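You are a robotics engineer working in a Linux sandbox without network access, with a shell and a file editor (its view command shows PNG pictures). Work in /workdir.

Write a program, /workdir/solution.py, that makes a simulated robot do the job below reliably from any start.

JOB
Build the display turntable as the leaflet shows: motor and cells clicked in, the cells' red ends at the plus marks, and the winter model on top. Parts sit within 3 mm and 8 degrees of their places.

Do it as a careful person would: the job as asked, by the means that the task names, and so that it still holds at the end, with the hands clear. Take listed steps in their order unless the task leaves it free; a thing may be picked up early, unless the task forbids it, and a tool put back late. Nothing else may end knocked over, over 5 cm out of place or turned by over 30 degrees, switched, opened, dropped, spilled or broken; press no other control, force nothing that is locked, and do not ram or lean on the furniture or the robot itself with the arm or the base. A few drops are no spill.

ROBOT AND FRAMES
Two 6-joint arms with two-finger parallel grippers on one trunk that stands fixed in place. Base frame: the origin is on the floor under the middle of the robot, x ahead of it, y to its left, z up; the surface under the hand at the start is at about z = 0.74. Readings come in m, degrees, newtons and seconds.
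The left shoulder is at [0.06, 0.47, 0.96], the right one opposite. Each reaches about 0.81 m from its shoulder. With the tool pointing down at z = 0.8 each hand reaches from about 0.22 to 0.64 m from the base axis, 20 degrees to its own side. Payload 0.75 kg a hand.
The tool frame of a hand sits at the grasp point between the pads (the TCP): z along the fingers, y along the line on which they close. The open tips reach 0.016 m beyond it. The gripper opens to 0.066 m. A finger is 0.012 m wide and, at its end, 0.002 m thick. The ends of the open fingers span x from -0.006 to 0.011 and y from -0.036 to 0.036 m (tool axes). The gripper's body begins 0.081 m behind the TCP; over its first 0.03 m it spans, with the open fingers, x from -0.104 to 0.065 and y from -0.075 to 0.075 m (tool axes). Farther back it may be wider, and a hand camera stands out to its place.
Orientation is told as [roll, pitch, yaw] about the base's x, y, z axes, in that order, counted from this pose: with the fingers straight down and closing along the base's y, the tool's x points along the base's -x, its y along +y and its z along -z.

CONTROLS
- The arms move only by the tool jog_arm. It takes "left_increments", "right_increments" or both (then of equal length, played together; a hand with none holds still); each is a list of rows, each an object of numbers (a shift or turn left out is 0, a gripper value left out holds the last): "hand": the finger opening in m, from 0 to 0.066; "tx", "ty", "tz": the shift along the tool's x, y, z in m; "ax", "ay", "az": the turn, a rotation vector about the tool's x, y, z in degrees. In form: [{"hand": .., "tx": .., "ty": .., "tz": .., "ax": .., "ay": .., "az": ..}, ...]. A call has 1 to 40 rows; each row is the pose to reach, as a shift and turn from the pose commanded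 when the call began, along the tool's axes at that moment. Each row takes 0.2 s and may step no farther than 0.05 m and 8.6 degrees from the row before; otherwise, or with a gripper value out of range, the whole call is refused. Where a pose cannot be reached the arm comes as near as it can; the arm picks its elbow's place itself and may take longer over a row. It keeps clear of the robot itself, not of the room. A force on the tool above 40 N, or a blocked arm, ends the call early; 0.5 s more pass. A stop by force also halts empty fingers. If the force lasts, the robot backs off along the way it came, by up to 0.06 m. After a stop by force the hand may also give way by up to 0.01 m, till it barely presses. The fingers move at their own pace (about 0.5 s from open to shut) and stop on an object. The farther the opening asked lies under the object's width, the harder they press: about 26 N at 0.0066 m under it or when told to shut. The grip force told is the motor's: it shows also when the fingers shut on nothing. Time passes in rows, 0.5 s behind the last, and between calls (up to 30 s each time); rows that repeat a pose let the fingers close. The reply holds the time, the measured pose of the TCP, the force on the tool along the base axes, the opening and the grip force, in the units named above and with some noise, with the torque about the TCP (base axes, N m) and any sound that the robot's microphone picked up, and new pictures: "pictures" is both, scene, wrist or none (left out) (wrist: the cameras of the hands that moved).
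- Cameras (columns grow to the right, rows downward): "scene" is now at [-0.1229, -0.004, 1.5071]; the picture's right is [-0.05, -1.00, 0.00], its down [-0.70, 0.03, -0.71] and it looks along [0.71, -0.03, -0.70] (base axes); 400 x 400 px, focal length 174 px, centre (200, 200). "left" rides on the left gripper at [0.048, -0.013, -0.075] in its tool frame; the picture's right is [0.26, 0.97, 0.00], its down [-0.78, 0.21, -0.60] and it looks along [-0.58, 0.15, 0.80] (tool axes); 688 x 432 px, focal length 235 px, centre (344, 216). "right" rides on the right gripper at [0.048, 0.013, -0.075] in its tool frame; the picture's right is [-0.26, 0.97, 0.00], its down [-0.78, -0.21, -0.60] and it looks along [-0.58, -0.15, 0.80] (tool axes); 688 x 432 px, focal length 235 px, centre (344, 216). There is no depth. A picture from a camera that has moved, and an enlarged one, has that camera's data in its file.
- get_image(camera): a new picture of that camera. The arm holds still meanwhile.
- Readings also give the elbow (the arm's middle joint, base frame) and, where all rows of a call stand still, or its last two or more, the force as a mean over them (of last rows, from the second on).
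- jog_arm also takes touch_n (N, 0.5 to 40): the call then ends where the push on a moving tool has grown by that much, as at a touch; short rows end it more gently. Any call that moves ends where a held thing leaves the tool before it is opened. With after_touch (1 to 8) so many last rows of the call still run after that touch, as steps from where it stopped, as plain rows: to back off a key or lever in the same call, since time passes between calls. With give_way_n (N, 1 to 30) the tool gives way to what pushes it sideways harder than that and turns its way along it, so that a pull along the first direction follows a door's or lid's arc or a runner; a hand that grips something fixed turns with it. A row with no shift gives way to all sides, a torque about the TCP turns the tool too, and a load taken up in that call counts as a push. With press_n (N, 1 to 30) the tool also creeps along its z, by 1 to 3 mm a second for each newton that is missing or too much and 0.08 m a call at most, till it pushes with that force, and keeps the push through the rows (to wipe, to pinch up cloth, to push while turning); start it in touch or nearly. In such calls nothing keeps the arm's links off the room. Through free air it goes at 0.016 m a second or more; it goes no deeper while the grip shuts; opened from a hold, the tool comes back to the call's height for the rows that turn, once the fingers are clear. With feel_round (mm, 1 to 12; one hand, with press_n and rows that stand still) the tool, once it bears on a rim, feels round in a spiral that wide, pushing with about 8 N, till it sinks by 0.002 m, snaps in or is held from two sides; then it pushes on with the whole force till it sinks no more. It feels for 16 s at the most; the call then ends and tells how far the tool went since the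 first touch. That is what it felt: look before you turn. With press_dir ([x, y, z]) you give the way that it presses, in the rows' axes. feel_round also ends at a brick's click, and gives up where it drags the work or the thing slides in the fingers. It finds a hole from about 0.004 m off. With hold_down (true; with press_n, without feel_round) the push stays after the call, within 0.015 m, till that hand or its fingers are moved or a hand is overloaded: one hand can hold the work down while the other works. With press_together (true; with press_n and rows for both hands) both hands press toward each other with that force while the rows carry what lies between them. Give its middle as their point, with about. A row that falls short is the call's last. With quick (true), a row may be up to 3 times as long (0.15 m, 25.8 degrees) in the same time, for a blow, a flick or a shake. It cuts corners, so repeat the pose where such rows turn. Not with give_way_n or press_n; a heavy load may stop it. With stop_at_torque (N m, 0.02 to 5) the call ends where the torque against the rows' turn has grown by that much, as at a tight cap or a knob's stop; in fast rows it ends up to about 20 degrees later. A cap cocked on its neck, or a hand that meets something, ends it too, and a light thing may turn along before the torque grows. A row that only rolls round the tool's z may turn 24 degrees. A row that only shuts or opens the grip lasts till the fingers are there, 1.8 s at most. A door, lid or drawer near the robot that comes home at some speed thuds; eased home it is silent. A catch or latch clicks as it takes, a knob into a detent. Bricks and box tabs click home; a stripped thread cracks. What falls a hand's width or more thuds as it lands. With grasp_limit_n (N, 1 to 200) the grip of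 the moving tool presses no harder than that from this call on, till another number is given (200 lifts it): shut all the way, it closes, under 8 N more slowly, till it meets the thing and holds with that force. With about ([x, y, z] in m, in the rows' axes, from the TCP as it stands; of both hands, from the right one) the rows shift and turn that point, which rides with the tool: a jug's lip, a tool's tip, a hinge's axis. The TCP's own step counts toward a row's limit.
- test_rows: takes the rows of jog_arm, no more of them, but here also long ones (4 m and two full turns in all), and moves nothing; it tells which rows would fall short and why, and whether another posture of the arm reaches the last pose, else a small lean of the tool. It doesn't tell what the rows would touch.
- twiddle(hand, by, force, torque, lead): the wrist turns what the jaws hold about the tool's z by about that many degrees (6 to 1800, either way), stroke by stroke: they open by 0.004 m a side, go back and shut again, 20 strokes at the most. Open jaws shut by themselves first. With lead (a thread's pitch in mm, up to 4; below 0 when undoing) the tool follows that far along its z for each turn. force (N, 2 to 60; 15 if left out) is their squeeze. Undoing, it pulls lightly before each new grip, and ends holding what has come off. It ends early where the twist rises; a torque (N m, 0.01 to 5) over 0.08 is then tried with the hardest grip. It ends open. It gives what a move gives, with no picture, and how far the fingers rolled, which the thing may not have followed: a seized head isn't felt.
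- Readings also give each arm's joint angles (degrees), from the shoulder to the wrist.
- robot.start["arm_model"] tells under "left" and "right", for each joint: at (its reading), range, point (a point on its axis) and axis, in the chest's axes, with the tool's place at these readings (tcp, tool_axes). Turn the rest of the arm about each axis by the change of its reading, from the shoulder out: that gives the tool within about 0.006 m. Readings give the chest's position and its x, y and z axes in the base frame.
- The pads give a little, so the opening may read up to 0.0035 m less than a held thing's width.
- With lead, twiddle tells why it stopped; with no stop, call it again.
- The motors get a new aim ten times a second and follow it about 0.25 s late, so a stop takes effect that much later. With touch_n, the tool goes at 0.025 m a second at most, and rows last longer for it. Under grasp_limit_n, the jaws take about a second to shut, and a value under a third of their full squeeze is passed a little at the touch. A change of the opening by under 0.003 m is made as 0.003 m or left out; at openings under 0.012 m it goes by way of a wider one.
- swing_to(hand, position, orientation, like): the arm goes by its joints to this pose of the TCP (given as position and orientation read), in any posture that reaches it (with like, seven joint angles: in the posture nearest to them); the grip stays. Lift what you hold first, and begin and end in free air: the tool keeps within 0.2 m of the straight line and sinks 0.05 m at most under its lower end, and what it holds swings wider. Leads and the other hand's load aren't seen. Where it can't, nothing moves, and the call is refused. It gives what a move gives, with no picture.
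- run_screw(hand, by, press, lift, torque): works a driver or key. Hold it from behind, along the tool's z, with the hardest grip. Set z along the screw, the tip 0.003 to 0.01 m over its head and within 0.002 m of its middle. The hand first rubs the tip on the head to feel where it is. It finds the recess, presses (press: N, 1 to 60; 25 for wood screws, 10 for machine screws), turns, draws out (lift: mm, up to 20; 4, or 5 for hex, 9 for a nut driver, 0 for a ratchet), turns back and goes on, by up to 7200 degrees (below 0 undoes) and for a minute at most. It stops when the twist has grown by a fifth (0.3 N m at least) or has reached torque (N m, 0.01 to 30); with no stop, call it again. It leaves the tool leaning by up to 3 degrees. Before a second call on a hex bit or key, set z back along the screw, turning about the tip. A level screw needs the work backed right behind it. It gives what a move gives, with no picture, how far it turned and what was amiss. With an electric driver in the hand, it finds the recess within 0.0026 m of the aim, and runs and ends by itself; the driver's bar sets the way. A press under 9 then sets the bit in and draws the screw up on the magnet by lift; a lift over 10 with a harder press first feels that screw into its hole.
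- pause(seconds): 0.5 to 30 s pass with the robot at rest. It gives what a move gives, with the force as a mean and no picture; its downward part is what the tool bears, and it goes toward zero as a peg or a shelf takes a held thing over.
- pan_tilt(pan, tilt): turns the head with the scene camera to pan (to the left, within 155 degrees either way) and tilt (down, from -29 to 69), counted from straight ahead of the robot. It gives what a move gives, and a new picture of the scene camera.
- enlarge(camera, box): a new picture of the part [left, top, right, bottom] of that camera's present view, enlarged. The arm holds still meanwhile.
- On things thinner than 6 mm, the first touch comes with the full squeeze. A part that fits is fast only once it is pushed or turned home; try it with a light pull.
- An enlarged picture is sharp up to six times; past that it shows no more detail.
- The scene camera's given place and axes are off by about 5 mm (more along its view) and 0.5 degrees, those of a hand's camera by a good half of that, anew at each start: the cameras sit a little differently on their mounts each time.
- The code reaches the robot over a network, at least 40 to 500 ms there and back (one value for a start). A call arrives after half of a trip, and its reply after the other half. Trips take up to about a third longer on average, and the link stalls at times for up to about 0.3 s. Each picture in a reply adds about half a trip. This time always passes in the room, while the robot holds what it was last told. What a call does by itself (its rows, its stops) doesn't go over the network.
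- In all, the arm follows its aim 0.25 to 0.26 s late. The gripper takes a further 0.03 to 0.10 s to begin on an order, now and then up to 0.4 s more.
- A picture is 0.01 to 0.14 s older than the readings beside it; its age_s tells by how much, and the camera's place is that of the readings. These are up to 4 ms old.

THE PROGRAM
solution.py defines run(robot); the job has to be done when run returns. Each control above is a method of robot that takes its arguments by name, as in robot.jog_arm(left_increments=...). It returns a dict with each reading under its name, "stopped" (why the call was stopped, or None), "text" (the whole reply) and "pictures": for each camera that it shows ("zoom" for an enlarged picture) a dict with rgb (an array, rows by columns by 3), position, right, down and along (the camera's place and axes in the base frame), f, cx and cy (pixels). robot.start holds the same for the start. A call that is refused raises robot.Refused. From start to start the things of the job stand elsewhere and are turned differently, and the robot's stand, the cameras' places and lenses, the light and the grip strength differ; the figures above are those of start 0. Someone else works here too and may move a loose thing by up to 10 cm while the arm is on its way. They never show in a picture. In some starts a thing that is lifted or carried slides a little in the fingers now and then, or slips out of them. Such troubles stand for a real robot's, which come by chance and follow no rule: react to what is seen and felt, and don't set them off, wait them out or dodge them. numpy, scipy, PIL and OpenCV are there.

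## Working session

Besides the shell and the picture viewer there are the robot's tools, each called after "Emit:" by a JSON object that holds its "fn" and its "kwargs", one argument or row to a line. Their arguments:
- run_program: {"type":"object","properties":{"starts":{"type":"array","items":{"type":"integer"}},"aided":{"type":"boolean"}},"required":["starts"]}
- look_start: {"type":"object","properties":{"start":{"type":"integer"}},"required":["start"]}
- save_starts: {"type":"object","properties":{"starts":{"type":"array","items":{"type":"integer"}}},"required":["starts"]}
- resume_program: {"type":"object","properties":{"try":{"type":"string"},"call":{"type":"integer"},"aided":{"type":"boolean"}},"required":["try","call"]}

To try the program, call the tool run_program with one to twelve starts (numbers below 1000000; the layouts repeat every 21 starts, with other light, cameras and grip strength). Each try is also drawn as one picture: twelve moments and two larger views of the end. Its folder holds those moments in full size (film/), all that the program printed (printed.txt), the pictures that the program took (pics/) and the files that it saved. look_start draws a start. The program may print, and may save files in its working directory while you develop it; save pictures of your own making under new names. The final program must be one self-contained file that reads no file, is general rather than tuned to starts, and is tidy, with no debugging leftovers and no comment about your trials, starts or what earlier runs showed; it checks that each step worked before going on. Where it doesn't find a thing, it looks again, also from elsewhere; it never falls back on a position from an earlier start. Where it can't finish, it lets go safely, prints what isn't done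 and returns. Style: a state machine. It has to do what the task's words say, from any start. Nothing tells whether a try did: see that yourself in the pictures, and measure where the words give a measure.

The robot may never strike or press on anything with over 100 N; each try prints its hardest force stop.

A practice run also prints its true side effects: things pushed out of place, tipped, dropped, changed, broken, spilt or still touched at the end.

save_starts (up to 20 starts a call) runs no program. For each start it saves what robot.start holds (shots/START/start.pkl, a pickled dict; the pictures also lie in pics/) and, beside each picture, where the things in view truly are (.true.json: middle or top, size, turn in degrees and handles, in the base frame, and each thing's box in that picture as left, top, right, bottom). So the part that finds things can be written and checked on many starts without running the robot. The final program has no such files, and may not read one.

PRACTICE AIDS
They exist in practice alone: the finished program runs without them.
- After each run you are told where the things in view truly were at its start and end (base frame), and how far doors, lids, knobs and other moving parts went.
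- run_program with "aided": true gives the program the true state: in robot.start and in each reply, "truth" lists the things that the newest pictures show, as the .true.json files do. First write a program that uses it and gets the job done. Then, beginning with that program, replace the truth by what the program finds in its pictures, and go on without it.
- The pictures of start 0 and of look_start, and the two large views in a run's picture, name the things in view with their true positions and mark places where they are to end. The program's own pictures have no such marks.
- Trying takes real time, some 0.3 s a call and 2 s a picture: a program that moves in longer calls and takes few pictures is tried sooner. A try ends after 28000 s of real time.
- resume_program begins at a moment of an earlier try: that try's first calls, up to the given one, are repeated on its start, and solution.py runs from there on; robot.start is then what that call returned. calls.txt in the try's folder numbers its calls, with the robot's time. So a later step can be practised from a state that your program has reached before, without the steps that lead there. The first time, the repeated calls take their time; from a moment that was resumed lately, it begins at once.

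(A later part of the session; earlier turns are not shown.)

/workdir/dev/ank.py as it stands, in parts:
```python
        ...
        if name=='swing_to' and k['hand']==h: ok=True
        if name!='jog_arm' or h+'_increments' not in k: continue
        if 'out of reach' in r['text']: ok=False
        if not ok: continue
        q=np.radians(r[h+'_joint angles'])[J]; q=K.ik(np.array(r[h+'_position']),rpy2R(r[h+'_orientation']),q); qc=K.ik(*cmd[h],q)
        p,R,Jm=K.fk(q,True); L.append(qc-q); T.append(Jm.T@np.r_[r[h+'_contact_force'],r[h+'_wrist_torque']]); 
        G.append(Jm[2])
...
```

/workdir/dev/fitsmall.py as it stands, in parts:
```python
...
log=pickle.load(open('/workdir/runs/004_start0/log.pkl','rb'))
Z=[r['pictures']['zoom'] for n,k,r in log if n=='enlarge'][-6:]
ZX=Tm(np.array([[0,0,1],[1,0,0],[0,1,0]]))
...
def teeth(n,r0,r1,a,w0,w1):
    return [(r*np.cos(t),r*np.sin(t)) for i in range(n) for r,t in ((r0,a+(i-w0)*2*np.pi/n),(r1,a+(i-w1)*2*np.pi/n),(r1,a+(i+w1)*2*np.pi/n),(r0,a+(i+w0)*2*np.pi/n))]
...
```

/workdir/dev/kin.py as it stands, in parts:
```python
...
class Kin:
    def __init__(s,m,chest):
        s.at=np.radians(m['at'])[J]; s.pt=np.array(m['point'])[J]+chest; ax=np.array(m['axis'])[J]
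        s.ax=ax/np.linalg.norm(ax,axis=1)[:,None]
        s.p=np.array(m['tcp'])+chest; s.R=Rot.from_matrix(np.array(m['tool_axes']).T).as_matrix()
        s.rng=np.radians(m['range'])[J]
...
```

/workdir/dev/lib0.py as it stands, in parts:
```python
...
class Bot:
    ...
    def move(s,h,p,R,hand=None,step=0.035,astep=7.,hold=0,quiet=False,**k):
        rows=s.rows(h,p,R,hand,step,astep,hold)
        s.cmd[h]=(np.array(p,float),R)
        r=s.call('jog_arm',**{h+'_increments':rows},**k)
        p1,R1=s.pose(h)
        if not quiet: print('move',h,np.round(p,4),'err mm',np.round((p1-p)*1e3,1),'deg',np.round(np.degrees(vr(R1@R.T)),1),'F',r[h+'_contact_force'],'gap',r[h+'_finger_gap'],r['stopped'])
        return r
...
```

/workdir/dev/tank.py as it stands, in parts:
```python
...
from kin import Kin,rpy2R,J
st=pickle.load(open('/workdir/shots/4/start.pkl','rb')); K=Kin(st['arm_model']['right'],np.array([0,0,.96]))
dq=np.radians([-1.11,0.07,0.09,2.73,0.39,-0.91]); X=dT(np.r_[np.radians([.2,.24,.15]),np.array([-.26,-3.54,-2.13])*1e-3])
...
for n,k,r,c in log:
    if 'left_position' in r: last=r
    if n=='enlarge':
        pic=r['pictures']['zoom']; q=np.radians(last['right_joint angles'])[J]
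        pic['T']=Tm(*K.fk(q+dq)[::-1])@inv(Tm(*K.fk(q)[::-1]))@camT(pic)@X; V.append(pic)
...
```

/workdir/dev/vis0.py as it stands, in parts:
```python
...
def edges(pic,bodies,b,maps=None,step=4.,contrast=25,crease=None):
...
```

View /tmp/m.png

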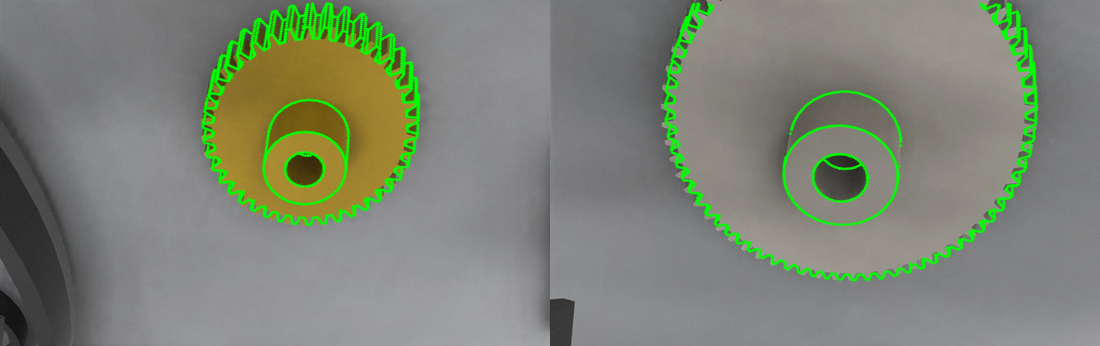

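```bash
mkdir -p /workdir/src; cd /workdir/src; cat > a_geometry.py <<'EOF'
"""Builds the display turntable in the leaflet's order: cells, motor, gears, rollers, platter, model.

The scene camera finds the things, the hand cameras fit their shapes, and a state machine
fetches, seats and checks one part after the other.  Lengths are metres and angles radians,
except in the shapes, which are drawn in millimetres.
"""
import itertools
from dataclasses import dataclass, field

import cv2
import numpy as np
from scipy import ndimage, optimize
from scipy.spatial import ConvexHull

MM, DEG = 1e-3, np.pi / 180
X, Y, Z = np.eye(3)
TOOL_DOWN = np.diag([-1., 1., -1.])


class Trouble(Exception):
    """A step did not work; the state machine decides what to do about it."""


# ---------------------------------------------------------------- geometry

def turn(vector):
    return cv2.Rodrigues(np.array(vector, float))[0]


def turn_vector(rotation):
    return cv2.Rodrigues(np.ascontiguousarray(rotation))[0].ravel()


def frame(place=(0, 0, 0), rotation=np.eye(3)):
    pose = np.eye(4)
    pose[:3, :3], pose[:3, 3] = rotation, place
    return pose


def flat(x, y, z=0., yaw=0.):
    return frame((x, y, z), turn(Z * yaw))


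def inverse(pose):
    return frame(-pose[:3, :3].T @ pose[:3, 3], pose[:3, :3].T)


def carry(pose, points):
    return np.asarray(points) @ pose[:3, :3].T + pose[:3, 3]


def nudged(pose, change):
    """The pose turned about its own origin by change[:3] and shifted by change[3:], in the outer axes."""
    return frame(pose[:3, 3] + change[3:6], turn(change[:3]) @ pose[:3, :3])


def shifted(pose, shift):
    return frame(pose[:3, 3] + shift, pose[:3, :3])


def difference(pose, origin):
    return np.r_[turn_vector(pose[:3, :3] @ origin[:3, :3].T), pose[:3, 3] - origin[:3, 3]]


def norm(vector):
    return np.linalg.norm(vector, axis=-1)


def unit(vector):
    return vector / np.maximum(norm(vector), 1e-12)[..., None]


def heading(vector):
    return np.arctan2(vector[1], vector[0])


def wrapped(angle):
    return (angle + np.pi) % (2 * np.pi) - np.pi


def between(a, b):
    """The shortest rotation vector that takes direction a to direction b."""
    cross = np.cross(a, b)
    return unit(cross) * np.arctan2(norm(cross), a @ b)


def apart(pose, other):
    """The level distance between two poses."""
    return norm(pose[:2, 3] - other[:2, 3])


def spread(degrees, millimetres):
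    """Standard deviations of a pose: three turns and three shifts."""
    return np.r_[np.broadcast_to(degrees, 3) * DEG, np.broadcast_to(millimetres, 3) * MM]


EOF
cat > b_shapes.py <<'EOF'
# ---------------------------------------------------------------- shapes

PAINTS = dict(table=(165, 165, 165), dark=(30, 30, 30), floor=(125, 125, 125), post=(85, 85, 85),
              steel=(120, 120, 120), bed=(55, 55, 55), finger=(25, 25, 25), red=(160, 45, 35),
              green=(40, 90, 55), orange=(170, 80, 30), yellow=(180, 140, 30), white=(190, 184, 170),
              brass=(120, 90, 20), felt=(125, 40, 48), bore=(85, 80, 70), hidden=(0, 0, 0))
PAINT = {name: index for index, name in enumerate(PAINTS)}
COLOURS = np.array(list(PAINTS.values()), float)
ALONG_X = frame(rotation=np.array([[0, 0, 1], [1, 0, 0], [0, 1, 0]]))


class Shape:
    """A closed surface of flat, painted faces."""

    def __init__(self):
        self.corners, self.faces, self.paints = [], [], []

    def add(self, corners, faces, paints, pose):
        self.faces += [np.array(face) + len(self.corners) for face in faces]
        self.paints += [PAINT[paint] for paint in np.broadcast_to(paints, len(faces))]
        self.corners += list(carry(pose, np.array(corners) * MM))
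        return self

    def lathe(self, profile, paints, pose=np.eye(4), sides=32):
        """Turns (radius, height) points about z: a solid if they begin on the axis, else a ring."""
        solid = profile[0][0] == 0
        paints = list(np.broadcast_to(paints, len(profile) - solid))
        rings = profile[1:-1] if solid else profile
        angles, grow = np.arange(sides) * 2 * np.pi / sides, 2 / (1 + np.cos(np.pi / sides))
        corners = [(r * grow * np.cos(a), r * grow * np.sin(a), z) for r, z in rings for a in angles]
        faces, painted = [], []
        for j in range(len(rings) - solid):
            low, high = j * sides, (j + 1) % len(rings) * sides
            faces += [(low + i, low + (i + 1) % sides, high + (i + 1) % sides, high + i) for i in range(sides)]
            painted += [paints[j + solid]] * sides
        if solid:
            faces += [range(sides - 1, -1, -1), range(len(corners) - sides, len(corners))]
            painted += [paints[0], paints[-1]]
        return self.add(corners, faces, painted, pose)

    def prism(self, outline, low, high, paint, pose=np.eye(4)):
        n = len(outline)
        faces = [range(n - 1, -1, -1), range(n, 2 * n)] + [(i, (i + 1) % n, n + (i + 1) % n, n + i) for i in range(n)]
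        return self.add([(x, y, z) for z in (low, high) for x, y in outline], faces, paint, pose)

    def hull(self, corners, paint, pose=np.eye(4)):
        corners = np.array(corners, float)
        hull = ConvexHull(corners)
        faces = [face if np.cross(*np.diff(corners[face], axis=0)) @ plane[:3] > 0 else face[::-1]
                 for face, plane in zip(hull.simplices, hull.equations)]
        return self.add(corners, faces, paint, pose)

    def done(self):
        self.corners, self.paints = np.array(self.corners), np.array(self.paints)
        loops = [(face, np.roll(face, -1)) for face in self.faces]
        self.normals = unit(np.array([np.cross(self.corners[a], self.corners[b]).sum(0) for a, b in loops]))
        self.anchors = self.corners[[face[0] for face in self.faces]]
        owner = {edge: index for index, loop in enumerate(loops) for edge in zip(*loop)}
        self.edges = np.array([(a, b, index, owner[b, a]) for (a, b), index in owner.items() if a < b])
        return self


def oblong(x, y):
    return [(-x, -y), (x, -y), (x, y), (-x, y)]


def spot(x, y, z=0., degrees=0.):
    return flat(x * MM, y * MM, z * MM, degrees * DEG)


FLOOR = 6 * MM
POST, RING, BAYS, FORKS = (-33.23, 33.23), (-57.23, 33.23), (-30, -60), (90, 210, 330)


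def base_shape():
    """Origin: on the floor plate under the spindle; +x toward the plus marks, -y toward the switch."""
    shape = Shape().lathe([(0, -6), (89, -6), (89, 0), (0, 0)], 'floor', sides=48)
    shape.lathe([(92, 0), (92, 13.9), (88, 13.9), (88, 0)], 'dark', sides=96)
    for place, radius, top in (((0, 0), 4, 50), (POST, 3, 33)):
        shape.lathe([(0, 0), (2 * radius, 0), (2 * radius, 18), (0, 18)], ['post', 'post', 'floor'], spot(*place))
        shape.lathe([(0, 18), (radius, 18), (radius, top - 2.3), (radius - 1.15, top), (0, top)], 'steel', spot(*place), 20)
    shape.lathe([(15.45, 0), (15.45, 6.9), (13.7, 6.9), (12.33, 5.5), (12.33, 0)], 'dark', spot(*RING))
    half = [(6.45, 0), (6.45, 30.85), (4.6, 30.85), (2.9, 28.4), (2.9, 24.35)]
    for degrees, (low, high) in itertools.product(FORKS, ((63.1, 66.35), (77.7, 81))):
        shape.prism(half + [(-y, z) for y, z in half[::-1]], low, high, 'dark', spot(0, 0, 0, degrees) @ ALONG_X)
    for y in BAYS:
        shape.prism(oblong(25.2, 4.05), 0, 1.2, 'bed', spot(0, y))
        for degrees, x in itertools.product((0, 180), (-18, 18)):
            clip = [(7.65, 0), (10.55, 0), (10.55, 10.7), (9.1, 10.7), (7.65, 8.7)]
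            shape.prism(clip, x - 2.9, x + 2.9, 'dark', spot(0, y, 0, degrees) @ ALONG_X)
        for degrees in (90, 270):
            contact = [(25.75, 0), (26.65, 0), (26.65, 11), (28.7, 13.8), (27.8, 14.3), (25.75, 11)]
            shape.prism(contact, -5.8, 5.8, 'steel', spot(0, y, 0, degrees) @ ALONG_X)
        shape.prism(oblong(6.5, 1.58), 0, .15, 'red', spot(38, y)).prism(oblong(1.58, 6.5), 0, .15, 'red', spot(38, y))
        shape.prism(oblong(6.5, 1.58), 0, .15, 'bed', spot(-38, y))
    return shape.prism(oblong(8.8, 2), 2.2, 9.5, 'red', spot(0, -92.4)).done()


def cell_shape():
    """Along x, the red end at +x."""
    profile = [(0, -25), (6.4, -25), (7, -24.4), (7, 9), (7, 23), (6.4, 23.6), (2.6, 23.6), (2.6, 25), (0, 25)]
    return Shape().lathe(profile, ['steel', 'green', 'green', 'red', 'red', 'red', 'steel', 'steel'], ALONG_X, 24).done()


def roller_shape():
    half = [(0, 9.5), (2.5, 9.5), (2.5, 5), (7.6, 5), (9, 3.6)]
    paints = ['steel'] * 2 + ['orange'] * 5 + ['steel'] * 2
    return Shape().lathe([(r, -x) for r, x in half] + half[::-1], paints, ALONG_X, 24).done()


def motor_shape():
    shape = Shape().lathe([(0, 0), (10.9, 0), (12, 1.1), (12, 15.9), (10.9, 17), (0, 17)], 'steel')
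    return shape.lathe([(0, 18), (6, 18), (6, 24), (0, 24)], 'brass', sides=24).done()


def gear_shape(radius, hub, bore, paint):
    """The disc's radius is taken halfway up the teeth."""
    profile = [(radius, 0), (radius, 5.3), (hub, 5.3), (hub, 13), (bore, 13), (bore, 0)]
    return Shape().lathe(profile, [paint] * 4 + ['bore', paint], sides=40).done()


def platter_shape():
    shape = Shape().lathe([(0, 0), (91, 0), (91, 21), (87, 21), (0, 21)], ['dark'] * 3 + ['felt'], sides=96)
    return shape.lathe([(0, 21), (18, 21), (18, 35), (16, 37), (0, 37)], 'dark').done()


def fingers_shape(gap, whole=False):
    """In the grip frame: the origin lies between the ends of the fingers, which point along z.

    The slim form has the fingers' true edges near their ends; the whole form is what they hide.
    """
    tip = [(x, y, 0) for x in (-5, 5) for y in (-.13, 1.5)]
    back = [(-29.2, 6.75, -69), (15.5, 5.05, -52), (15.5, 24.8, -52), (-29.2, 21, -69)]
    if whole:
        back = [(-35, 7, -80), (16.5, 4.5, -52), (16.5, 26, -52), (-35, 30, -80)]
    shape = Shape()
    for side in (1, -1):
        pieces = [tip + back]
        if whole:
            pieces.append([(x, y, z) for x, z in ((14, -48), (25, -60), (25, -75), (-35, -80)) for y in (4, 38)])
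        for piece in pieces:
            shape.hull(np.array(piece) * (1, side, 1), 'hidden' if whole else 'finger', frame(Y * side * gap / 2))
    if whole:
        shape.prism(oblong(28, 62), -88, -76, 'hidden', spot(-10, 0))
    return shape.done()


EOF
cat > c_vision.py <<'EOF'
# ---------------------------------------------------------------- pictures

def camera_pose(picture):
    left, _, right = np.linalg.svd(np.array([picture['right'], picture['down'], picture['along']], float).T)
    return frame(picture['position'], left @ right)


def grey_gains(rgb):
    """Channel gains that make the table, which fills most of the picture, neutral."""
    pixels = cv2.blur(rgb, (5, 5))[::4, ::4].reshape(-1, 3) + 1.
    level = pixels.mean(1)
    pixels = pixels[(level > .6 * np.median(level)) & (pixels.max(1) < 250)]
    return 1 / np.median(pixels / pixels.mean(1, keepdims=True), 0)


class View:
    """A colour-balanced picture and the pose of its camera."""

    def __init__(self, picture, pose, gains):
        self.image = picture['rgb'].astype(np.float32) * gains.astype(np.float32)
        self.f, self.centre = picture['f'], np.array([picture['cx'], picture['cy']]) - .5
        self.size = np.array(self.image.shape[1::-1])
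        self.pose, self.screens, self.blurs = pose, [], {}

    def blurred(self, sigma):
        sigma = round(max(.7, sigma) * 2) / 2 + .2
        if sigma not in self.blurs:
            self.blurs[sigma] = cv2.GaussianBlur(self.image, (0, 0), sigma) * max(1, sigma / 1.2)
        return self.blurs[sigma]

    def pixels(self, points):
        """Of points in the camera's axes."""
        return points[..., :2] / np.maximum(points[..., 2:], 1e-3) * self.f + self.centre

    def project(self, points):
        return self.pixels(carry(inverse(self.pose), points))

    def on_level(self, pixel, height):
        ray = self.pose[:3, :3] @ np.r_[(pixel - self.centre) / self.f, 1]
        return self.pose[:3, 3] + ray * (height - self.pose[2, 3]) / ray[2]

    def scale(self, point):
        """Pixels a metre at that point."""
        return self.f / max(carry(inverse(self.pose), point)[2], .02)

    def inside(self, pixels, margin=0):
        return ((pixels > margin) & (pixels < self.size - 1 - margin)).all(-1)


def sample(image, pixels):
    pixels = pixels.astype(np.float32)
    return cv2.remap(image, pixels[..., 0], pixels[..., 1], cv2.INTER_LINEAR, borderMode=cv2.BORDER_REPLICATE)


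class Drawing:
    """What a view should show: for each pixel the inverse depth, the paint and whose surface it is."""

    def __init__(self, view, bodies):
        self.view, size = view, view.size[::-1]
        self.nearness, self.paint, self.owner = np.zeros(size, np.float32), np.zeros(size, np.int8), np.zeros(size, np.int8)
        for shape, pose in view.screens:
            self.draw(shape, pose, 0)
        for shape, pose in bodies:
            self.draw(shape, inverse(view.pose) @ pose, 0)

    def including(self, shape, pose):
        other = Drawing.__new__(Drawing)
        other.view, other.nearness, other.paint, other.owner = self.view, self.nearness.copy(), self.paint.copy(), self.owner.copy()
        other.draw(shape, inverse(self.view.pose) @ pose, 1)
        return other

    def draw(self, shape, pose, owner):
        view = self.view
        corners, normals = carry(pose, shape.corners), shape.normals @ pose[:3, :3].T
        offsets = (normals * carry(pose, shape.anchors)).sum(1)
        pixels = np.clip(view.pixels(corners), -2e4, 2e4)
        xs, ys = (((np.arange(n) - c) / view.f).astype(np.float32) for n, c in zip(view.size, view.centre))
        for index in np.flatnonzero(offsets < -1e-5):
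            face = shape.faces[index]
            outline, depths = pixels[face], corners[face, 2]
            x0, y0 = np.maximum(outline.min(0), 0).astype(int)
            x1, y1 = np.minimum(outline.max(0) + 2, view.size).astype(int)
            if x1 <= x0 or y1 <= y0 or depths.max() < .004:
                continue
            mask = np.zeros((y1 - y0, x1 - x0), np.uint8)
            cv2.fillPoly(mask, [np.round((outline - (x0, y0)) * 16).astype(np.int32)], 1, shift=4)
            a, b, c = normals[index] / offsets[index]
            nearness = np.clip(a * xs[x0:x1] + b * ys[y0:y1, None] + c, 1 / depths.max(), 1 / max(depths.min(), .004))
            window = np.s_[y0:y1, x0:x1]
            mask = (mask > 0) & (nearness > self.nearness[window])
            self.nearness[window][mask] = nearness[mask]
            self.paint[window][mask], self.owner[window][mask] = shape.paints[index], owner


def contrast_table():
    """For each pair of paints: the colour direction of the step between them, and whether its sign is known."""
    level = COLOURS.mean(1)
    hue = COLOURS - level[:, None]
    step, vivid = hue[None] - hue[:, None], norm(hue) > 25
    coloured = (vivid[None] | vivid[:, None]) & (norm(step) > 20)
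    ratio = np.log((level[None] + 1) / (level[:, None] + 1))
    ratio[PAINT['steel']] *= .6
    ratio[:, PAINT['steel']] *= .6
    shaded = ~coloured & (np.abs(ratio) > .6)
    tinted = ~coloured & ~shaded & (norm(step) > 10)
    direction = np.ones(step.shape) / 3 ** .5
    direction[shaded] *= np.sign(ratio[shaded])[:, None]
    direction[coloured], direction[tinted] = unit(step[coloured]), 3 * unit(step[tinted])
    return direction, coloured | shaded | tinted


STEP_COLOUR, STEP_SIGNED = contrast_table()


class Outline:
    """Points on the visible edges of a shape, with the way across each edge and its expected colour step."""

    def __init__(self, backdrop, shape, pose, creases=False, spacing=3.):
        view, drawing = backdrop.view, backdrop.including(shape, pose)
        pose = inverse(view.pose) @ pose
        corners = carry(pose, shape.corners)
        facing = ((shape.normals @ pose[:3, :3].T) * carry(pose, shape.anchors)).sum(1) < 0
        start, end, one, two = shape.edges.T
        border = (facing[one] != facing[two]) | facing[one] & (shape.paints[one] != shape.paints[two])
        if creases:
            border |= facing[one] & ((shape.normals[one] * shape.normals[two]).sum(1) < .8)
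        start, end, one, two = shape.edges[border & (corners[start, 2] > .01) & (corners[end, 2] > .01)].T
        runs = view.pixels(corners[end]) - view.pixels(corners[start])
        totals = np.r_[0, np.cumsum(np.minimum(norm(runs), 2000))]
        marks = np.arange(spacing / 2, totals[-1], spacing)
        edge = np.searchsorted(totals, marks) - 1
        share = ((marks - totals[edge]) / np.diff(totals)[edge])[:, None]
        points = shape.corners[start[edge]] * (1 - share) + shape.corners[end[edge]] * share
        pixels, depth = view.pixels(carry(pose, points)), carry(pose, points)[:, 2]
        across = unit(runs[edge]) @ [[0, 1], [-1, 0]]

        def beside(layer, distance):
            where = np.clip(np.round(pixels + distance * across).astype(int), 0, view.size - 1)
            return layer[where[:, 1], where[:, 0]]

        own = shape.paints[np.where(facing[one], one, two)[edge]]
        before, after = beside(drawing.paint, -1.6), beside(drawing.paint, 1.6)
        nearness = np.array([beside(drawing.nearness, -1.6), beside(drawing.nearness, 1.6)])
        slack = .5 * MM + 2.5 * depth / view.f
        keep = view.inside(pixels, 4) & (nearness.min(0) * (depth - slack) < 1) & (nearness.max(0) * (depth - 3 * slack) < 1)
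        keep &= (before == own) & (beside(drawing.owner, -1.6) > 0) | (after == own) & (beside(drawing.owner, 1.6) > 0)
        keep &= (before == beside(drawing.paint, -2.8)) & (after == beside(drawing.paint, 2.8))
        for distance in (-5, -1.6, 1.6, 5):
            keep &= beside(drawing.paint, distance) != PAINT['hidden']
        if not creases:
            keep &= STEP_SIGNED[before, after]
        self.view, self.points, self.pixels, self.across = view, points[keep], pixels[keep], across[keep]
        self.colour, self.signed = STEP_COLOUR[before, after][keep], STEP_SIGNED[before, after][keep]

    def measure(self, image, reach):
        """Finds each edge in the picture within reach pixels; sets self.found and self.weight."""
        steps = np.arange(-reach - 1.5, reach + 1.51, .5)
        line = self.pixels[:, None] + steps[:, None] * self.across[:, None]
        along = (self.across @ [[0, 1], [-1, 0]])[:, None]
        profile = (sum(sample(image, line + k * along) for k in (-1, 0, 1)) / 3 * self.colour[:, None]).sum(2)
        slope = profile[:, 2:] - profile[:, :-2]
        slope = np.where(self.signed[:, None], slope, np.abs(slope))
        left, middle, right, steps = slope[:, :-2], slope[:, 1:-1], slope[:, 2:], steps[2:-2]
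        peaks = np.where((middle >= left) & (middle >= right), middle, 0)
        best = np.arange(len(peaks)), np.argmax(peaks * np.exp(-.5 * (steps / reach) ** 2), 1)
        bend = np.minimum(left[best] - 2 * middle[best] + right[best], -1e-6)
        offset = steps[best[1]] + np.clip(.25 * (left[best] - right[best]) / bend, -.3, .3)
        self.found = self.pixels + offset[:, None] * self.across
        self.weight = np.clip((peaks[best] - 2) / 8, 0, 1) * np.where(self.signed, 1, .4)

    def misfit(self, pose):
        """The distances to the found edges in pixels, and their derivatives by a nudge of the pose."""
        view, world = self.view, carry(pose, self.points)
        seen = carry(inverse(view.pose), world)
        slope = np.c_[self.across, -(self.across * seen[:, :2]).sum(1) / seen[:, 2]] * view.f / seen[:, 2:]
        slope = slope @ view.pose[:3, :3].T
        return ((view.pixels(seen) - self.found) * self.across).sum(1), np.c_[np.cross(world - pose[:3, 3], slope), slope]


@dataclass
class Sighting:
    pose: np.ndarray
    score: float
    count: int = 0


def fit(backdrop, shape, pose, prior, deviation, blur=0., reaches=(8, 5, 3, 2.5), creases=False):
    """Moves the pose till the shape's edges lie on the picture's; the score is the share that then do."""
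    view = backdrop.view
    sigma = blur * view.scale(pose[:3, 3])
    stiffness = np.diag(1 / deviation ** 2)
    for reach in reaches:
        outline = Outline(backdrop, shape, pose, creases and reach < 6)
        if len(outline.points) < 12:
            return Sighting(pose, 0.)
        reach += sigma
        outline.measure(view.blurred(sigma), reach)
        for _ in range(4):
            miss, slope = outline.misfit(pose)
            weight = outline.weight / (1 + (4 * miss / reach) ** 2) / max(1., sigma)
            step = np.linalg.solve(slope.T @ (slope * weight[:, None]) + stiffness,
                                   slope.T @ (weight * miss) + stiffness @ difference(pose, prior))
            pose = nudged(pose, -step)
    good = (np.abs(outline.misfit(pose)[0]) < 1.2 + .5 * sigma) & (outline.weight > .15)
    worth = np.where(outline.signed, 1, .3)
    return Sighting(pose, good @ worth / worth.sum(), len(good))


def search(backdrop, shape, poses, radius, blur=0., level=True):
    """Slides the shape's outline over the picture for each pose; gives the best place, moved on its level."""
    view = backdrop.view
    scale = view.scale(poses[0][:3, 3])
    stride = max(1, round(radius * scale / 16))
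    image = view.blurred(max(blur * scale, stride, 1))
    slopes = np.concatenate([cv2.Sobel(image, cv2.CV_32F, *order) / 8 for order in ((1, 0), (0, 1))], 2)
    steps = np.arange(-round(radius * scale / stride), round(radius * scale / stride) + 1) * stride
    best = Sighting(poses[0], 0.)
    for pose in poses:
        outline = Outline(backdrop, shape, pose)
        if len(outline.points) < 10:
            continue
        some = np.s_[::len(outline.points) // 250 + 1]
        pixels, across, colour = np.round(outline.pixels[some]).astype(int), outline.across[some], outline.colour[some]
        columns = np.clip(pixels[:, 0, None, None] + steps, 0, view.size[0] - 1)
        rows = np.clip(pixels[:, 1, None, None] + steps[:, None], 0, view.size[1] - 1)
        local = slopes[rows, columns]
        dx, dy = (np.einsum('nijc,nc->nij', part, colour) for part in (local[..., :3], local[..., 3:]))
        cosine = (dx * across[:, 0, None, None] + dy * across[:, 1, None, None]) / (np.hypot(dx, dy) + 3)
        scores = (cosine * np.abs(cosine)).mean(0)
        row, column = np.unravel_index(scores.argmax(), scores.shape)
        if scores[row, column] > best.score:
            shift = np.array([steps[column], steps[row]])
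            place = view.on_level(view.project(pose[:3, 3]) + shift, pose[2, 3]) if level else \
                pose[:3, 3] + view.pose[:3, :2] @ shift / scale
            best = Sighting(frame(place, pose[:3, :3]), scores[row, column])
    return best


EOF
cat > d_arm.py <<'EOF'
# ---------------------------------------------------------------- arms

JOINTS = [0, 1, 3, 4, 5, 6]
TIPS = frame((3.8 * MM, 0, 14.9 * MM))
OPEN = .066


def read_pose(reply, side):
    roll, pitch, yaw = np.radians(reply[side + '_orientation'])
    return frame(reply[side + '_position'], turn(Z * yaw) @ turn(Y * pitch) @ turn(X * roll) @ TOOL_DOWN)


class Arm:
    """One arm, steered by its joints.  Its poses are those of the grip frame, corrected by the calibration."""

    def __init__(self, robot, side):
        self.robot, self.side, self.sign = robot, side, 1 if side == 'left' else -1
        start, model = robot.start, robot.start['arm_model'][side]
        chest = frame(start['chest position'], np.array(start['chest axes'], float).T)
        self.zero = np.radians(model['at'])[JOINTS]
        self.points = carry(chest, np.array(model['point'])[JOINTS])
        self.axes = unit(np.array(model['axis'])[JOINTS] @ chest[:3, :3].T)
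        self.tool = chest @ frame(model['tcp'], turn(turn_vector(np.array(model['tool_axes'], float).T)))
        self.limits = np.clip(np.radians(model['range'])[JOINTS] + [5 * DEG, -5 * DEG],
                              np.radians([[-170], [-45], [24], [-100], [18], [-170]]),
                              np.radians([[170], [64], [155], [100], [115], [170]]))
        self.shoulder = self.points[1]
        self.nominal_mount = inverse(read_pose(start, side)) @ camera_pose(start['pictures'][side])
        self.mount, self.offsets = self.nominal_mount, np.zeros(6)
        self.grip_in_camera = inverse(self.mount) @ TIPS
        self.gains = grey_gains(start['pictures'][side]['rgb'])
        self.slack = np.radians([[-.2, -1.9, -.8, -.1, -.2, -.15], [.13, -.35, .1, .1, .2, .1]])
        self.take(start)
        self.aim = None

    def chain(self, joints):
        """The tool's pose as the motors tell it, and how it changes with each joint."""
        rotation, shift, axes, points = np.eye(3), np.zeros(3), np.empty((6, 3)), np.empty((6, 3))
        for i in range(6):
            axes[i], points[i] = rotation @ self.axes[i], rotation @ self.points[i] + shift
            rotation = rotation @ turn(self.axes[i] * (joints[i] - self.zero[i]))
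            shift = points[i] - rotation @ self.points[i]
        pose = frame(shift, rotation) @ self.tool
        return pose, np.c_[axes, np.cross(axes, pose[:3, 3] - points)].T

    def unchain(self, pose, joints):
        for _ in range(25):
            now, slopes = self.chain(joints)
            miss = difference(pose, now)
            if np.abs(miss).max() < 2e-5:
                return joints
            step = np.linalg.solve(slopes.T @ slopes + 1e-6 * np.eye(6), slopes.T @ miss)
            joints = joints + step / max(1, np.abs(step).max() / .5)
        return None

    def camera(self, joints):
        return self.chain(joints + self.offsets)[0] @ self.mount

    @property
    def pose(self):
        return self.camera(self.joints) @ self.grip_in_camera

    def solve(self, pose, near=None):
        """The joint readings that give this pose, or None where it is out of easy reach."""
        tool = pose @ inverse(self.mount @ self.grip_in_camera)
        if near is None:
            wrist = tool[:3, 3] - .2 * tool[:3, 2] - self.shoulder
            if norm(wrist) > .62:
                return None
            near = np.radians([0, 30, 80, 0, 70, 0])
            for joint in (0, 5):
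                now, slopes = self.chain(near)
                angle = heading(wrist) - heading(now[:3, 3] - self.shoulder) if joint == 0 else \
                    heading(tool[:3, 1]) - heading(now[:3, 1])
                near[joint] += wrapped(angle) * np.sign(slopes[2, joint])
        joints = self.unchain(tool, near + self.offsets)
        if joints is None:
            return None
        joints = wrapped(joints - self.offsets)
        return joints if ((joints > self.limits[:, 0]) & (joints < self.limits[:, 1])).all() else None

    def take(self, reply):
        rough = np.radians(reply[self.side + '_joint angles'])[JOINTS]
        fine = self.unchain(read_pose(reply, self.side), rough)
        self.joints = rough if fine is None or np.abs(fine - rough).max() > DEG else fine
        self.gap, self.force = reply[self.side + '_finger_gap'], np.array(reply[self.side + '_contact_force'])
        self.reply = reply

    def wait(self, seconds=.5):
        self.take(self.robot.pause(seconds=seconds))

    def swing(self, joints):
        """An absolute move, after which the commanded pose is known."""
        tool = self.chain(joints)[0]
        r = tool[:3, :3] @ TOOL_DOWN.T
        angles = np.degrees([np.arctan2(r[2, 1], r[2, 2]), -np.arcsin(r[2, 0]), np.arctan2(r[1, 0], r[0, 0])])
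        self.take(self.robot.swing_to(hand=self.side, position=tool[:3, 3].tolist(), orientation=angles.tolist(),
                                      like=np.insert(np.degrees(joints), 2, 0).tolist()))
        self.aim = None if self.reply['stopped'] else joints

    def command(self, aims, gap=None, **options):
        """Plays joint aims as rows."""
        if self.aim is None:
            self.swing(self.joints + self.slack.mean(0))
        dense, last = [], self.aim
        for aim in aims:
            change = difference(self.chain(aim)[0], self.chain(last)[0])
            count = int(max(norm(change[:3]) / (7.5 * DEG), norm(change[3:]) / .045)) + 1
            dense += list(np.linspace(last, aim, count + 1)[1:])
            last = aim
        for first in range(0, len(dense), 40):
            origin, rows = inverse(self.chain(self.aim)[0]), []
            for aim in dense[first:first + 40]:
                step = origin @ self.chain(aim)[0]
                values = np.r_[step[:3, 3], np.degrees(turn_vector(step[:3, :3]))].tolist()
                rows.append(dict(zip(('tx', 'ty', 'tz', 'ax', 'ay', 'az'), values), **({} if gap is None else {'hand': gap})))
            self.take(self.robot.jog_arm(**{self.side + '_increments': rows}, **options))
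            self.aim = aim
            if self.reply['stopped'] or 'out of reach' in self.reply['text']:
                self.aim = None
                raise Trouble(f"the {self.side} arm was stopped: {self.reply['stopped']}")

    def follow(self, path, gap=None, learn=True):
        """Moves through joint readings, each joint led by the lag that its friction needs that way."""
        if self.aim is None:
            self.swing(self.joints + self.slack.mean(0))
        lag, last, start, aims = self.aim - self.joints, self.joints, self.joints, []
        for joints in path:
            step = joints - last
            way = np.where(np.abs(step) > .02 * DEG, np.sign(step), 0)
            lag = np.where(way > 0, self.slack[1], np.where(way < 0, self.slack[0], lag))
            aims.append(joints + lag)
            last = joints
        self.command(aims, gap)
        if learn:
            lag, moved = self.aim - self.joints, (self.joints - start) * way > .03 * DEG
            for row, sign in enumerate((-1, 1)):
                telling = (way == sign) & (moved | ((lag - self.slack[row]) * sign > 0))
                self.slack[row] += .7 * np.where(telling, lag - self.slack[row], 0)

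    def line(self, pose, stride=.03, near=False):
        """Joint readings along the straight way to a pose."""
        goal = self.solve(pose, self.joints if near else None)
        if goal is None:
            raise Trouble(f'a place is out of the {self.side} arm\'s reach')
        start = self.pose[:3, 3]
        count = int(max(norm(pose[:3, 3] - start) / stride, np.abs(goal - self.joints).max() / (6.5 * DEG))) + 1
        path = []
        for share in np.arange(1, count) / count:
            joints = self.joints + share * (goal - self.joints)
            facing = (self.camera(joints) @ self.grip_in_camera)[:3, :3]
            straight = self.solve(frame(start + share * (pose[:3, 3] - start), facing), joints)
            path.append(joints if straight is None else straight)
        return path + [goal]

    def move(self, pose, gap=None, stride=.03, learn=True):
        self.follow(self.line(pose, stride), gap, learn)

    def settle(self, pose, within=.4 * MM, tries=8):
        """Corrects till the fingers stand at the pose; the height may be off twice as far."""
        for _ in range(tries):
            miss = difference(pose, self.pose)
            if norm(miss[3:] * (1, 1, .5)) < within and norm(miss[:3]) < .7 * DEG:
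                return True
            self.move(pose, stride=.008)
        return False

    def grip(self, gap, **options):
        self.command([self.aim], gap, **options)

    def look(self, at=None, zoom=1.):
        """A new picture of the hand's camera, enlarged round a point."""
        if at is None:
            picture = self.robot.get_image(camera=self.side)['pictures'][self.side]
        else:
            whole = View(self.robot.start['pictures'][self.side], self.camera(self.joints), self.gains)
            half = whole.size / zoom / 2
            middle = np.clip(whole.project(at), half, whole.size - half)
            picture = self.robot.enlarge(camera=self.side, box=np.r_[middle - half, middle + half].tolist())['pictures']['zoom']
        joints = self.unchain(camera_pose(picture) @ inverse(self.nominal_mount), self.joints)
        self.joints = self.joints if joints is None else joints
        view = View(picture, self.camera(self.joints), self.gains)
        view.screens = [(fingers_shape(self.gap, whole=True), self.grip_in_camera)]
        return view


class Calibration:
    """A Kalman filter over both arms' joint offsets and camera mounts, the base's place and the table's height."""

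    def __init__(self, arms, table):
        self.arms, self.mounts = arms, [arm.mount for arm in arms]
        self.state = np.r_[np.zeros(27), table]
        arm = np.r_[np.array([1.5, .6, .6, 2.5, 2.5, 2.5]) * DEG, spread(.3, 1.2)]
        self.covariance = np.diag(np.r_[arm, arm, 0, 0, 0, 4 * MM] ** 2)
        self.drift = np.diag(np.r_[np.tile(np.r_[np.full(6, .02 * DEG), spread(.01, .03)], 2), np.zeros(4)] ** 2)

    @property
    def table(self):
        return self.state[27]

    @staticmethod
    def base_in(state):
        return flat(state[24], state[25], state[27] + FLOOR, state[26])

    @property
    def base(self):
        return self.base_in(self.state)

    def base_moved(self, pose):
        self.state[24:27] = pose[0, 3], pose[1, 3], heading(pose[:3, 0])
        self.covariance[24:27], self.covariance[:, 24:27] = 0, 0
        self.covariance[24:27, 24:27] = np.diag([.05, .05, .3]) ** 2

    def update(self, arm, base_in_camera):
        """Takes in one sight of the base; gives how surprising it was."""
        index = self.arms.index(arm)

        def miss(state):
            own = state[12 * index:12 * index + 12]
            camera = arm.chain(arm.joints + own[:6])[0] @ nudged(self.mounts[index], own[6:])
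            return difference(inverse(camera) @ self.base_in(state), base_in_camera)

        covariance, noise, state = self.covariance + self.drift, np.diag(spread(.15, .35) ** 2), self.state
        for _ in range(3):
            slopes = np.array([(miss(state + step) - miss(state - step)) / 2e-3 for step in np.eye(28) * 1e-3]).T
            innovation = slopes @ (state - self.state) - miss(state)
            doubt = np.linalg.inv(slopes @ covariance @ slopes.T + noise)
            gain = covariance @ slopes.T @ doubt
            state = self.state + gain @ innovation
        surprise = np.sqrt(innovation @ doubt @ innovation)
        if surprise < 8:
            self.state, self.covariance = state, covariance - gain @ slopes @ covariance
            for each, mount, own in zip(self.arms, self.mounts, state[:24].reshape(2, 12)):
                each.offsets, each.mount = own[:6], nudged(mount, own[6:])
        return surprise


EOF
cd ..; cat > dev/dbg.py <<'EOF'

# ---- development only
import pickle
np.set_printoptions(suppress=True, linewidth=200, precision=2)
def show(p): return '[%s | %s]' % (' '.join('%.1f' % v for v in p[:3,3]*1e3), ' '.join('%.1f' % v for v in np.degrees(turn_vector(p[:3,:3]))))
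def d6(d): return 'mm[%s] deg[%s]' % (' '.join('%.2f' % v for v in d[3:]*1e3), ' '.join('%.1f' % v for v in np.degrees(d[:3])))
def overlay(view, bodies, sc=1., g=.7, screens=False):
    im = np.clip(255*(np.clip(view.image,0,255)/255.)**g,0,255).astype(np.uint8); im = cv2.resize(im, None, fx=sc, fy=sc, interpolation=cv2.INTER_CUBIC)
    for b,(shape,pose) in enumerate(bodies):
        o = Outline(Drawing(view, [x for i,x in enumerate(bodies) if i!=b]), shape, pose, True, 4.)
        for u,s in zip(o.pixels,o.signed): cv2.circle(im, tuple(np.round(((u+.5)*sc-.5)*8).astype(int)), 6, ((0,255,0) if b%2==0 else (255,255,0)) if s else (0,200,255), -1, cv2.LINE_AA, 3)
    if screens:
        m = cv2.resize((Drawing(view, []).paint==PAINT['hidden']).astype(np.uint8), im.shape[1::-1], interpolation=cv2.INTER_NEAREST)
        im[(cv2.dilate(m,np.ones((2,2)))-m)>0]=(255,0,255)
    return im
def tile(name, ims, cols=3):
    h=max(i.shape[0] for i in ims); w=max(i.shape[1] for i in ims); rows=-(-len(ims)//cols)
    A=np.zeros((h*rows,w*cols,3),np.uint8)
    for k,i in enumerate(ims): A[k//cols*h:k//cols*h+i.shape[0],k%cols*w:k%cols*w+i.shape[1]]=i
    cv2.imwrite(name,A[...,::-1])
EOF
cat > dev/t1.py <<'EOF'
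import time
exec(''.join(open(f'/workdir/{f}').read() for f in ('src/a_geometry.py','src/b_shapes.py','src/c_vision.py','src/d_arm.py','dev/dbg.py')))
class Rb: pass
B=base_shape(); ims=[]
for s in (4,7,12,6):
    rb=Rb(); rb.start=pickle.load(open(f'/workdir/shots/{s}/start.pkl','rb')); log=pickle.load(open(f'/workdir/runs/007_start{s}/log.pkl','rb'))
    import json; tr=[t for t in json.load(open(f'/workdir/shots/{s}/pics/000_scene.true.json'))['things'] if t['name']=='turntable base'][0]
    arms=[Arm(rb,h) for h in ('left','right')]
    for a in arms:
        pics=[r['pictures'][a.side] for n,k,r,c in log if n=='get_image' and k['camera']==a.side]; F=[]
        for pic in pics[:10:2]:
            v=View(pic,np.eye(4),a.gains); bd=Drawing(v,[]); fs=fingers_shape(.066); g0=inverse(a.nominal_mount)@TIPS
            s0=search(bd,fs,[g0],.012,level=False); s1=fit(bd,fs,s0.pose,g0,spread(.1,3),reaches=(8,6,4,3,2.5)); F.append(s1)
            print(s,a.side,'%.2f %.2f'%(s0.score,s1.score),s1.count,show(a.nominal_mount@s1.pose))
        a.grip_in_camera=max(F,key=lambda f:f.score).pose; a.mount=TIPS@inverse(a.grip_in_camera)
        ims.append(overlay(v,[(fs,s1.pose)],.8))
    cal=Calibration(arms,.74); cal.base_moved(flat(tr['centre'][0]+.01,tr['centre'][1],.746,np.radians(tr['yaw']+3)))
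    for n,k,r,c in log:
        if 'left_position' in r:
            for a in arms: a.take(r)
        if n=='get_image':
            a=arms[k['camera']=='right']; rb.get_image=lambda camera:r; t=time.time()
            a.cnt=getattr(a,'cnt',0)+1
            if a.cnt%2 or a.joints[1]>1.15: continue
            v=a.look(); bd=Drawing(v,[]); s0=search(bd,B,[cal.base@flat(0,0,0,y*DEG) for y in ((-6,0,6) if a.cnt<3 else (0,))],.04); s1=fit(bd,B,s0.pose,s0.pose,spread(5,15))
            print(s,a.side,'%.2f %.2f'%(s0.score,s1.score),s1.count,d6(difference(s1.pose,cal.base)),'surprise %.1f'%cal.update(a,inverse(v.pose)@s1.pose),'%.1fs'%(time.time()-t))
    ims.append(overlay(v,[(B,s1.pose)],.8,screens=True))
    print(show(cal.base),tr['centre'],tr['yaw'],[np.degrees(a.offsets) for a in arms],cal.state[6:12]*1e3,cal.state[18:24]*1e3)
    if s==7: break
tile('/tmp/m.png',ims)
EOF
python3 dev/t1.py
```

```text
4 left 0.52 0.65 454 [0.7 1.7 14.8 | 0.1 0.1 -0.1]
4 left 0.48 0.62 452 [0.7 1.8 15.0 | 0.1 0.1 -0.1]
4 left 0.50 0.63 451 [0.6 1.8 15.1 | 0.1 0.1 -0.1]
4 left 0.52 0.64 456 [0.7 1.7 14.8 | 0.1 0.1 -0.1]
4 left 0.53 0.66 454 [0.7 1.7 14.8 | 0.1 0.1 -0.1]
4 right 0.54 0.68 449 [0.1 -2.2 14.3 | 0.1 0.2 -0.1]
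4 right 0.44 0.63 447 [0.1 -2.2 14.4 | 0.1 0.2 -0.1]
4 right 0.50 0.67 451 [0.2 -2.2 14.1 | 0.0 0.2 -0.1]
4 right 0.53 0.68 447 [0.1 -2.2 14.3 | 0.1 0.2 -0.1]
4 right 0.52 0.67 447 [0.1 -2.2 14.3 | 0.1 0.2 -0.1]
4 left 0.59 0.88 286 mm[-12.09 -8.12 2.78] deg[-1.9 -0.3 -3.2] surprise 1.0 0.2s
4 left 0.65 0.96 586 mm[0.48 1.90 2.53] deg[-0.0 0.6 -0.6] surprise 3.6 0.1s
4 left 0.70 0.97 534 mm[1.77 -0.25 0.42] deg[0.4 -0.4 -0.1] surprise 2.2 0.1s
4 left 0.71 0.96 394 mm[-0.35 -0.81 1.02] deg[-0.2 -0.0 0.1] surprise 1.6 0.1s
4 left 0.72 0.95 62 mm[-0.51 0.96 2.61] deg[-0.8 -1.2 1.2] surprise 10.8 0.1s
4 left 0.74 0.98 366 mm[0.25 0.20 -0.53] deg[0.1 -0.1 0.1] surprise 1.6 0.1s
4 left 0.69 0.96 357 mm[-0.07 -0.72 -1.40] deg[-0.3 -0.4 -0.2] surprise 4.6 0.1s
4 right 0.58 0.94 214 mm[-8.78 -3.97 12.54] deg[-0.6 -2.7 0.2] surprise 2.1 0.2s
4 right 0.75 0.98 579 mm[-0.83 0.79 -0.53] deg[-0.0 0.3 0.1] surprise 1.7 0.2s
4 right 0.76 0.99 460 mm[0.65 -0.24 -0.45] deg[0.0 0.2 0.1] surprise 1.1 0.2s
4 right 0.74 0.97 386 mm[-0.79 0.09 0.43] deg[-0.2 0.1 -0.1] surprise 1.9 0.2s
4 right 0.74 0.94 141 mm[1.20 1.23 0.80] deg[0.3 -0.3 -0.2] surprise 3.8 0.1s
4 right 0.75 0.98 254 mm[0.25 -0.78 -0.23] deg[-0.1 -0.1 0.0] surprise 1.7 0.1s
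4 right 0.69 0.97 743 mm[0.38 -0.43 0.22] deg[-0.5 -0.3 0.0] surprise 2.9 0.1s
4 right 0.76 0.97 363 mm[-0.73 0.28 -0.46] deg[-0.0 -0.0 0.0] surprise 1.6 0.1s
[466.7 -14.9 744.2 | 0.0 0.0 -92.7] [0.468, -0.015, 0.768] -93.0 [array([ 0.44,  0.35, -0.27, -1.34,  1.04,  1.81]), array([-0.97,  0.09,  0.27,  2.78,  0.25, -1.13])] [ 2.05 11.37 -0.18 -1.14  0.05 -1.61] [-2.84  4.16  0.74  0.38 -0.87  0.36]
7 left 0.52 0.63 441 [2.7 1.4 18.1 | 0.1 0.1 -0.0]
7 left 0.49 0.62 440 [2.7 1.3 18.2 | 0.1 0.1 -0.0]
7 left 0.57 0.64 444 [2.8 1.3 18.0 | 0.1 0.1 -0.0]
7 left 0.53 0.62 447 [2.8 1.4 17.8 | 0.1 0.1 -0.0]
7 left 0.55 0.64 445 [2.8 1.4 17.8 | 0.1 0.0 0.0]
7 right 0.56 0.66 468 [3.6 0.9 14.2 | -0.1 0.3 0.1]
7 right 0.56 0.66 468 [3.7 0.9 14.2 | -0.1 0.3 0.1]
7 right 0.55 0.65 468 [3.6 0.9 14.3 | -0.1 0.3 0.1]
7 right 0.55 0.64 469 [3.7 0.9 14.2 | -0.1 0.3 0.1]
7 right 0.56 0.66 468 [3.6 0.9 14.3 | -0.1 0.3 0.1]
7 left 0.58 0.98 309 mm[-18.83 4.47 -4.21] deg[-0.4 3.0 -4.1] surprise 1.4 0.2s
7 left 0.55 0.93 513 mm[4.09 3.33 0.52] deg[0.2 0.4 -0.3] surprise 2.2 0.2s
7 left 0.75 0.96 446 mm[1.38 0.24 0.31] deg[0.3 -0.3 0.0] surprise 1.5 0.2s
7 left 0.72 0.97 245 mm[-0.48 -0.09 0.87] deg[-0.3 0.1 -0.1] surprise 2.0 0.2s
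7 left 0.86 0.96 52 mm[-0.68 1.51 -2.87] deg[1.9 1.3 -1.0] surprise 13.9 0.1s
7 left 0.76 0.95 400 mm[0.47 0.28 0.14] deg[-0.1 -0.1 -0.0] surprise 1.2 0.2s
7 left 0.77 0.97 320 mm[-0.39 0.06 0.07] deg[0.1 -0.1 0.1] surprise 1.1 0.2s
7 right 0.54 0.96 281 mm[-11.97 -0.66 4.03] deg[-0.4 -2.4 1.0] surprise 1.9 0.2s
7 right 0.76 0.96 507 mm[-1.00 -0.21 0.38] deg[-0.1 0.2 0.1] surprise 1.5 0.2s
7 right 0.74 0.98 421 mm[-0.18 1.36 -0.06] deg[0.1 -0.1 0.1] surprise 1.4 0.2s
7 right 0.78 0.97 402 mm[-0.22 -0.74 0.75] deg[0.0 0.2 0.1] surprise 2.0 0.2s
7 right 0.79 0.93 121 mm[-0.23 0.18 1.54] deg[0.4 -0.3 -0.6] surprise 4.5 0.2s
7 right 0.74 0.97 378 mm[0.51 -0.52 -0.63] deg[-0.0 -0.2 0.1] surprise 2.5 0.2s
7 right 0.71 0.97 767 mm[-0.04 -0.63 0.40] deg[-0.6 -0.1 0.1] surprise 3.5 0.2s
7 right 0.75 0.97 372 mm[-0.66 0.14 -0.63] deg[-0.0 -0.1 0.1] surprise 2.1 0.2s
[372.9 -73.5 747.7 | 0.0 0.0 96.0] [0.375, -0.073, 0.768] 97.0 [array([ 1.67,  0.32, -0.27, -3.52, -1.18,  3.51]), array([-1.18, -0.39,  0.43,  2.59,  0.8 , -0.39])] [ 0.61  6.28 -1.12 -0.56  0.34 -0.49] [-2.16  2.63 -1.09 -1.56  0.65  0.02]
```

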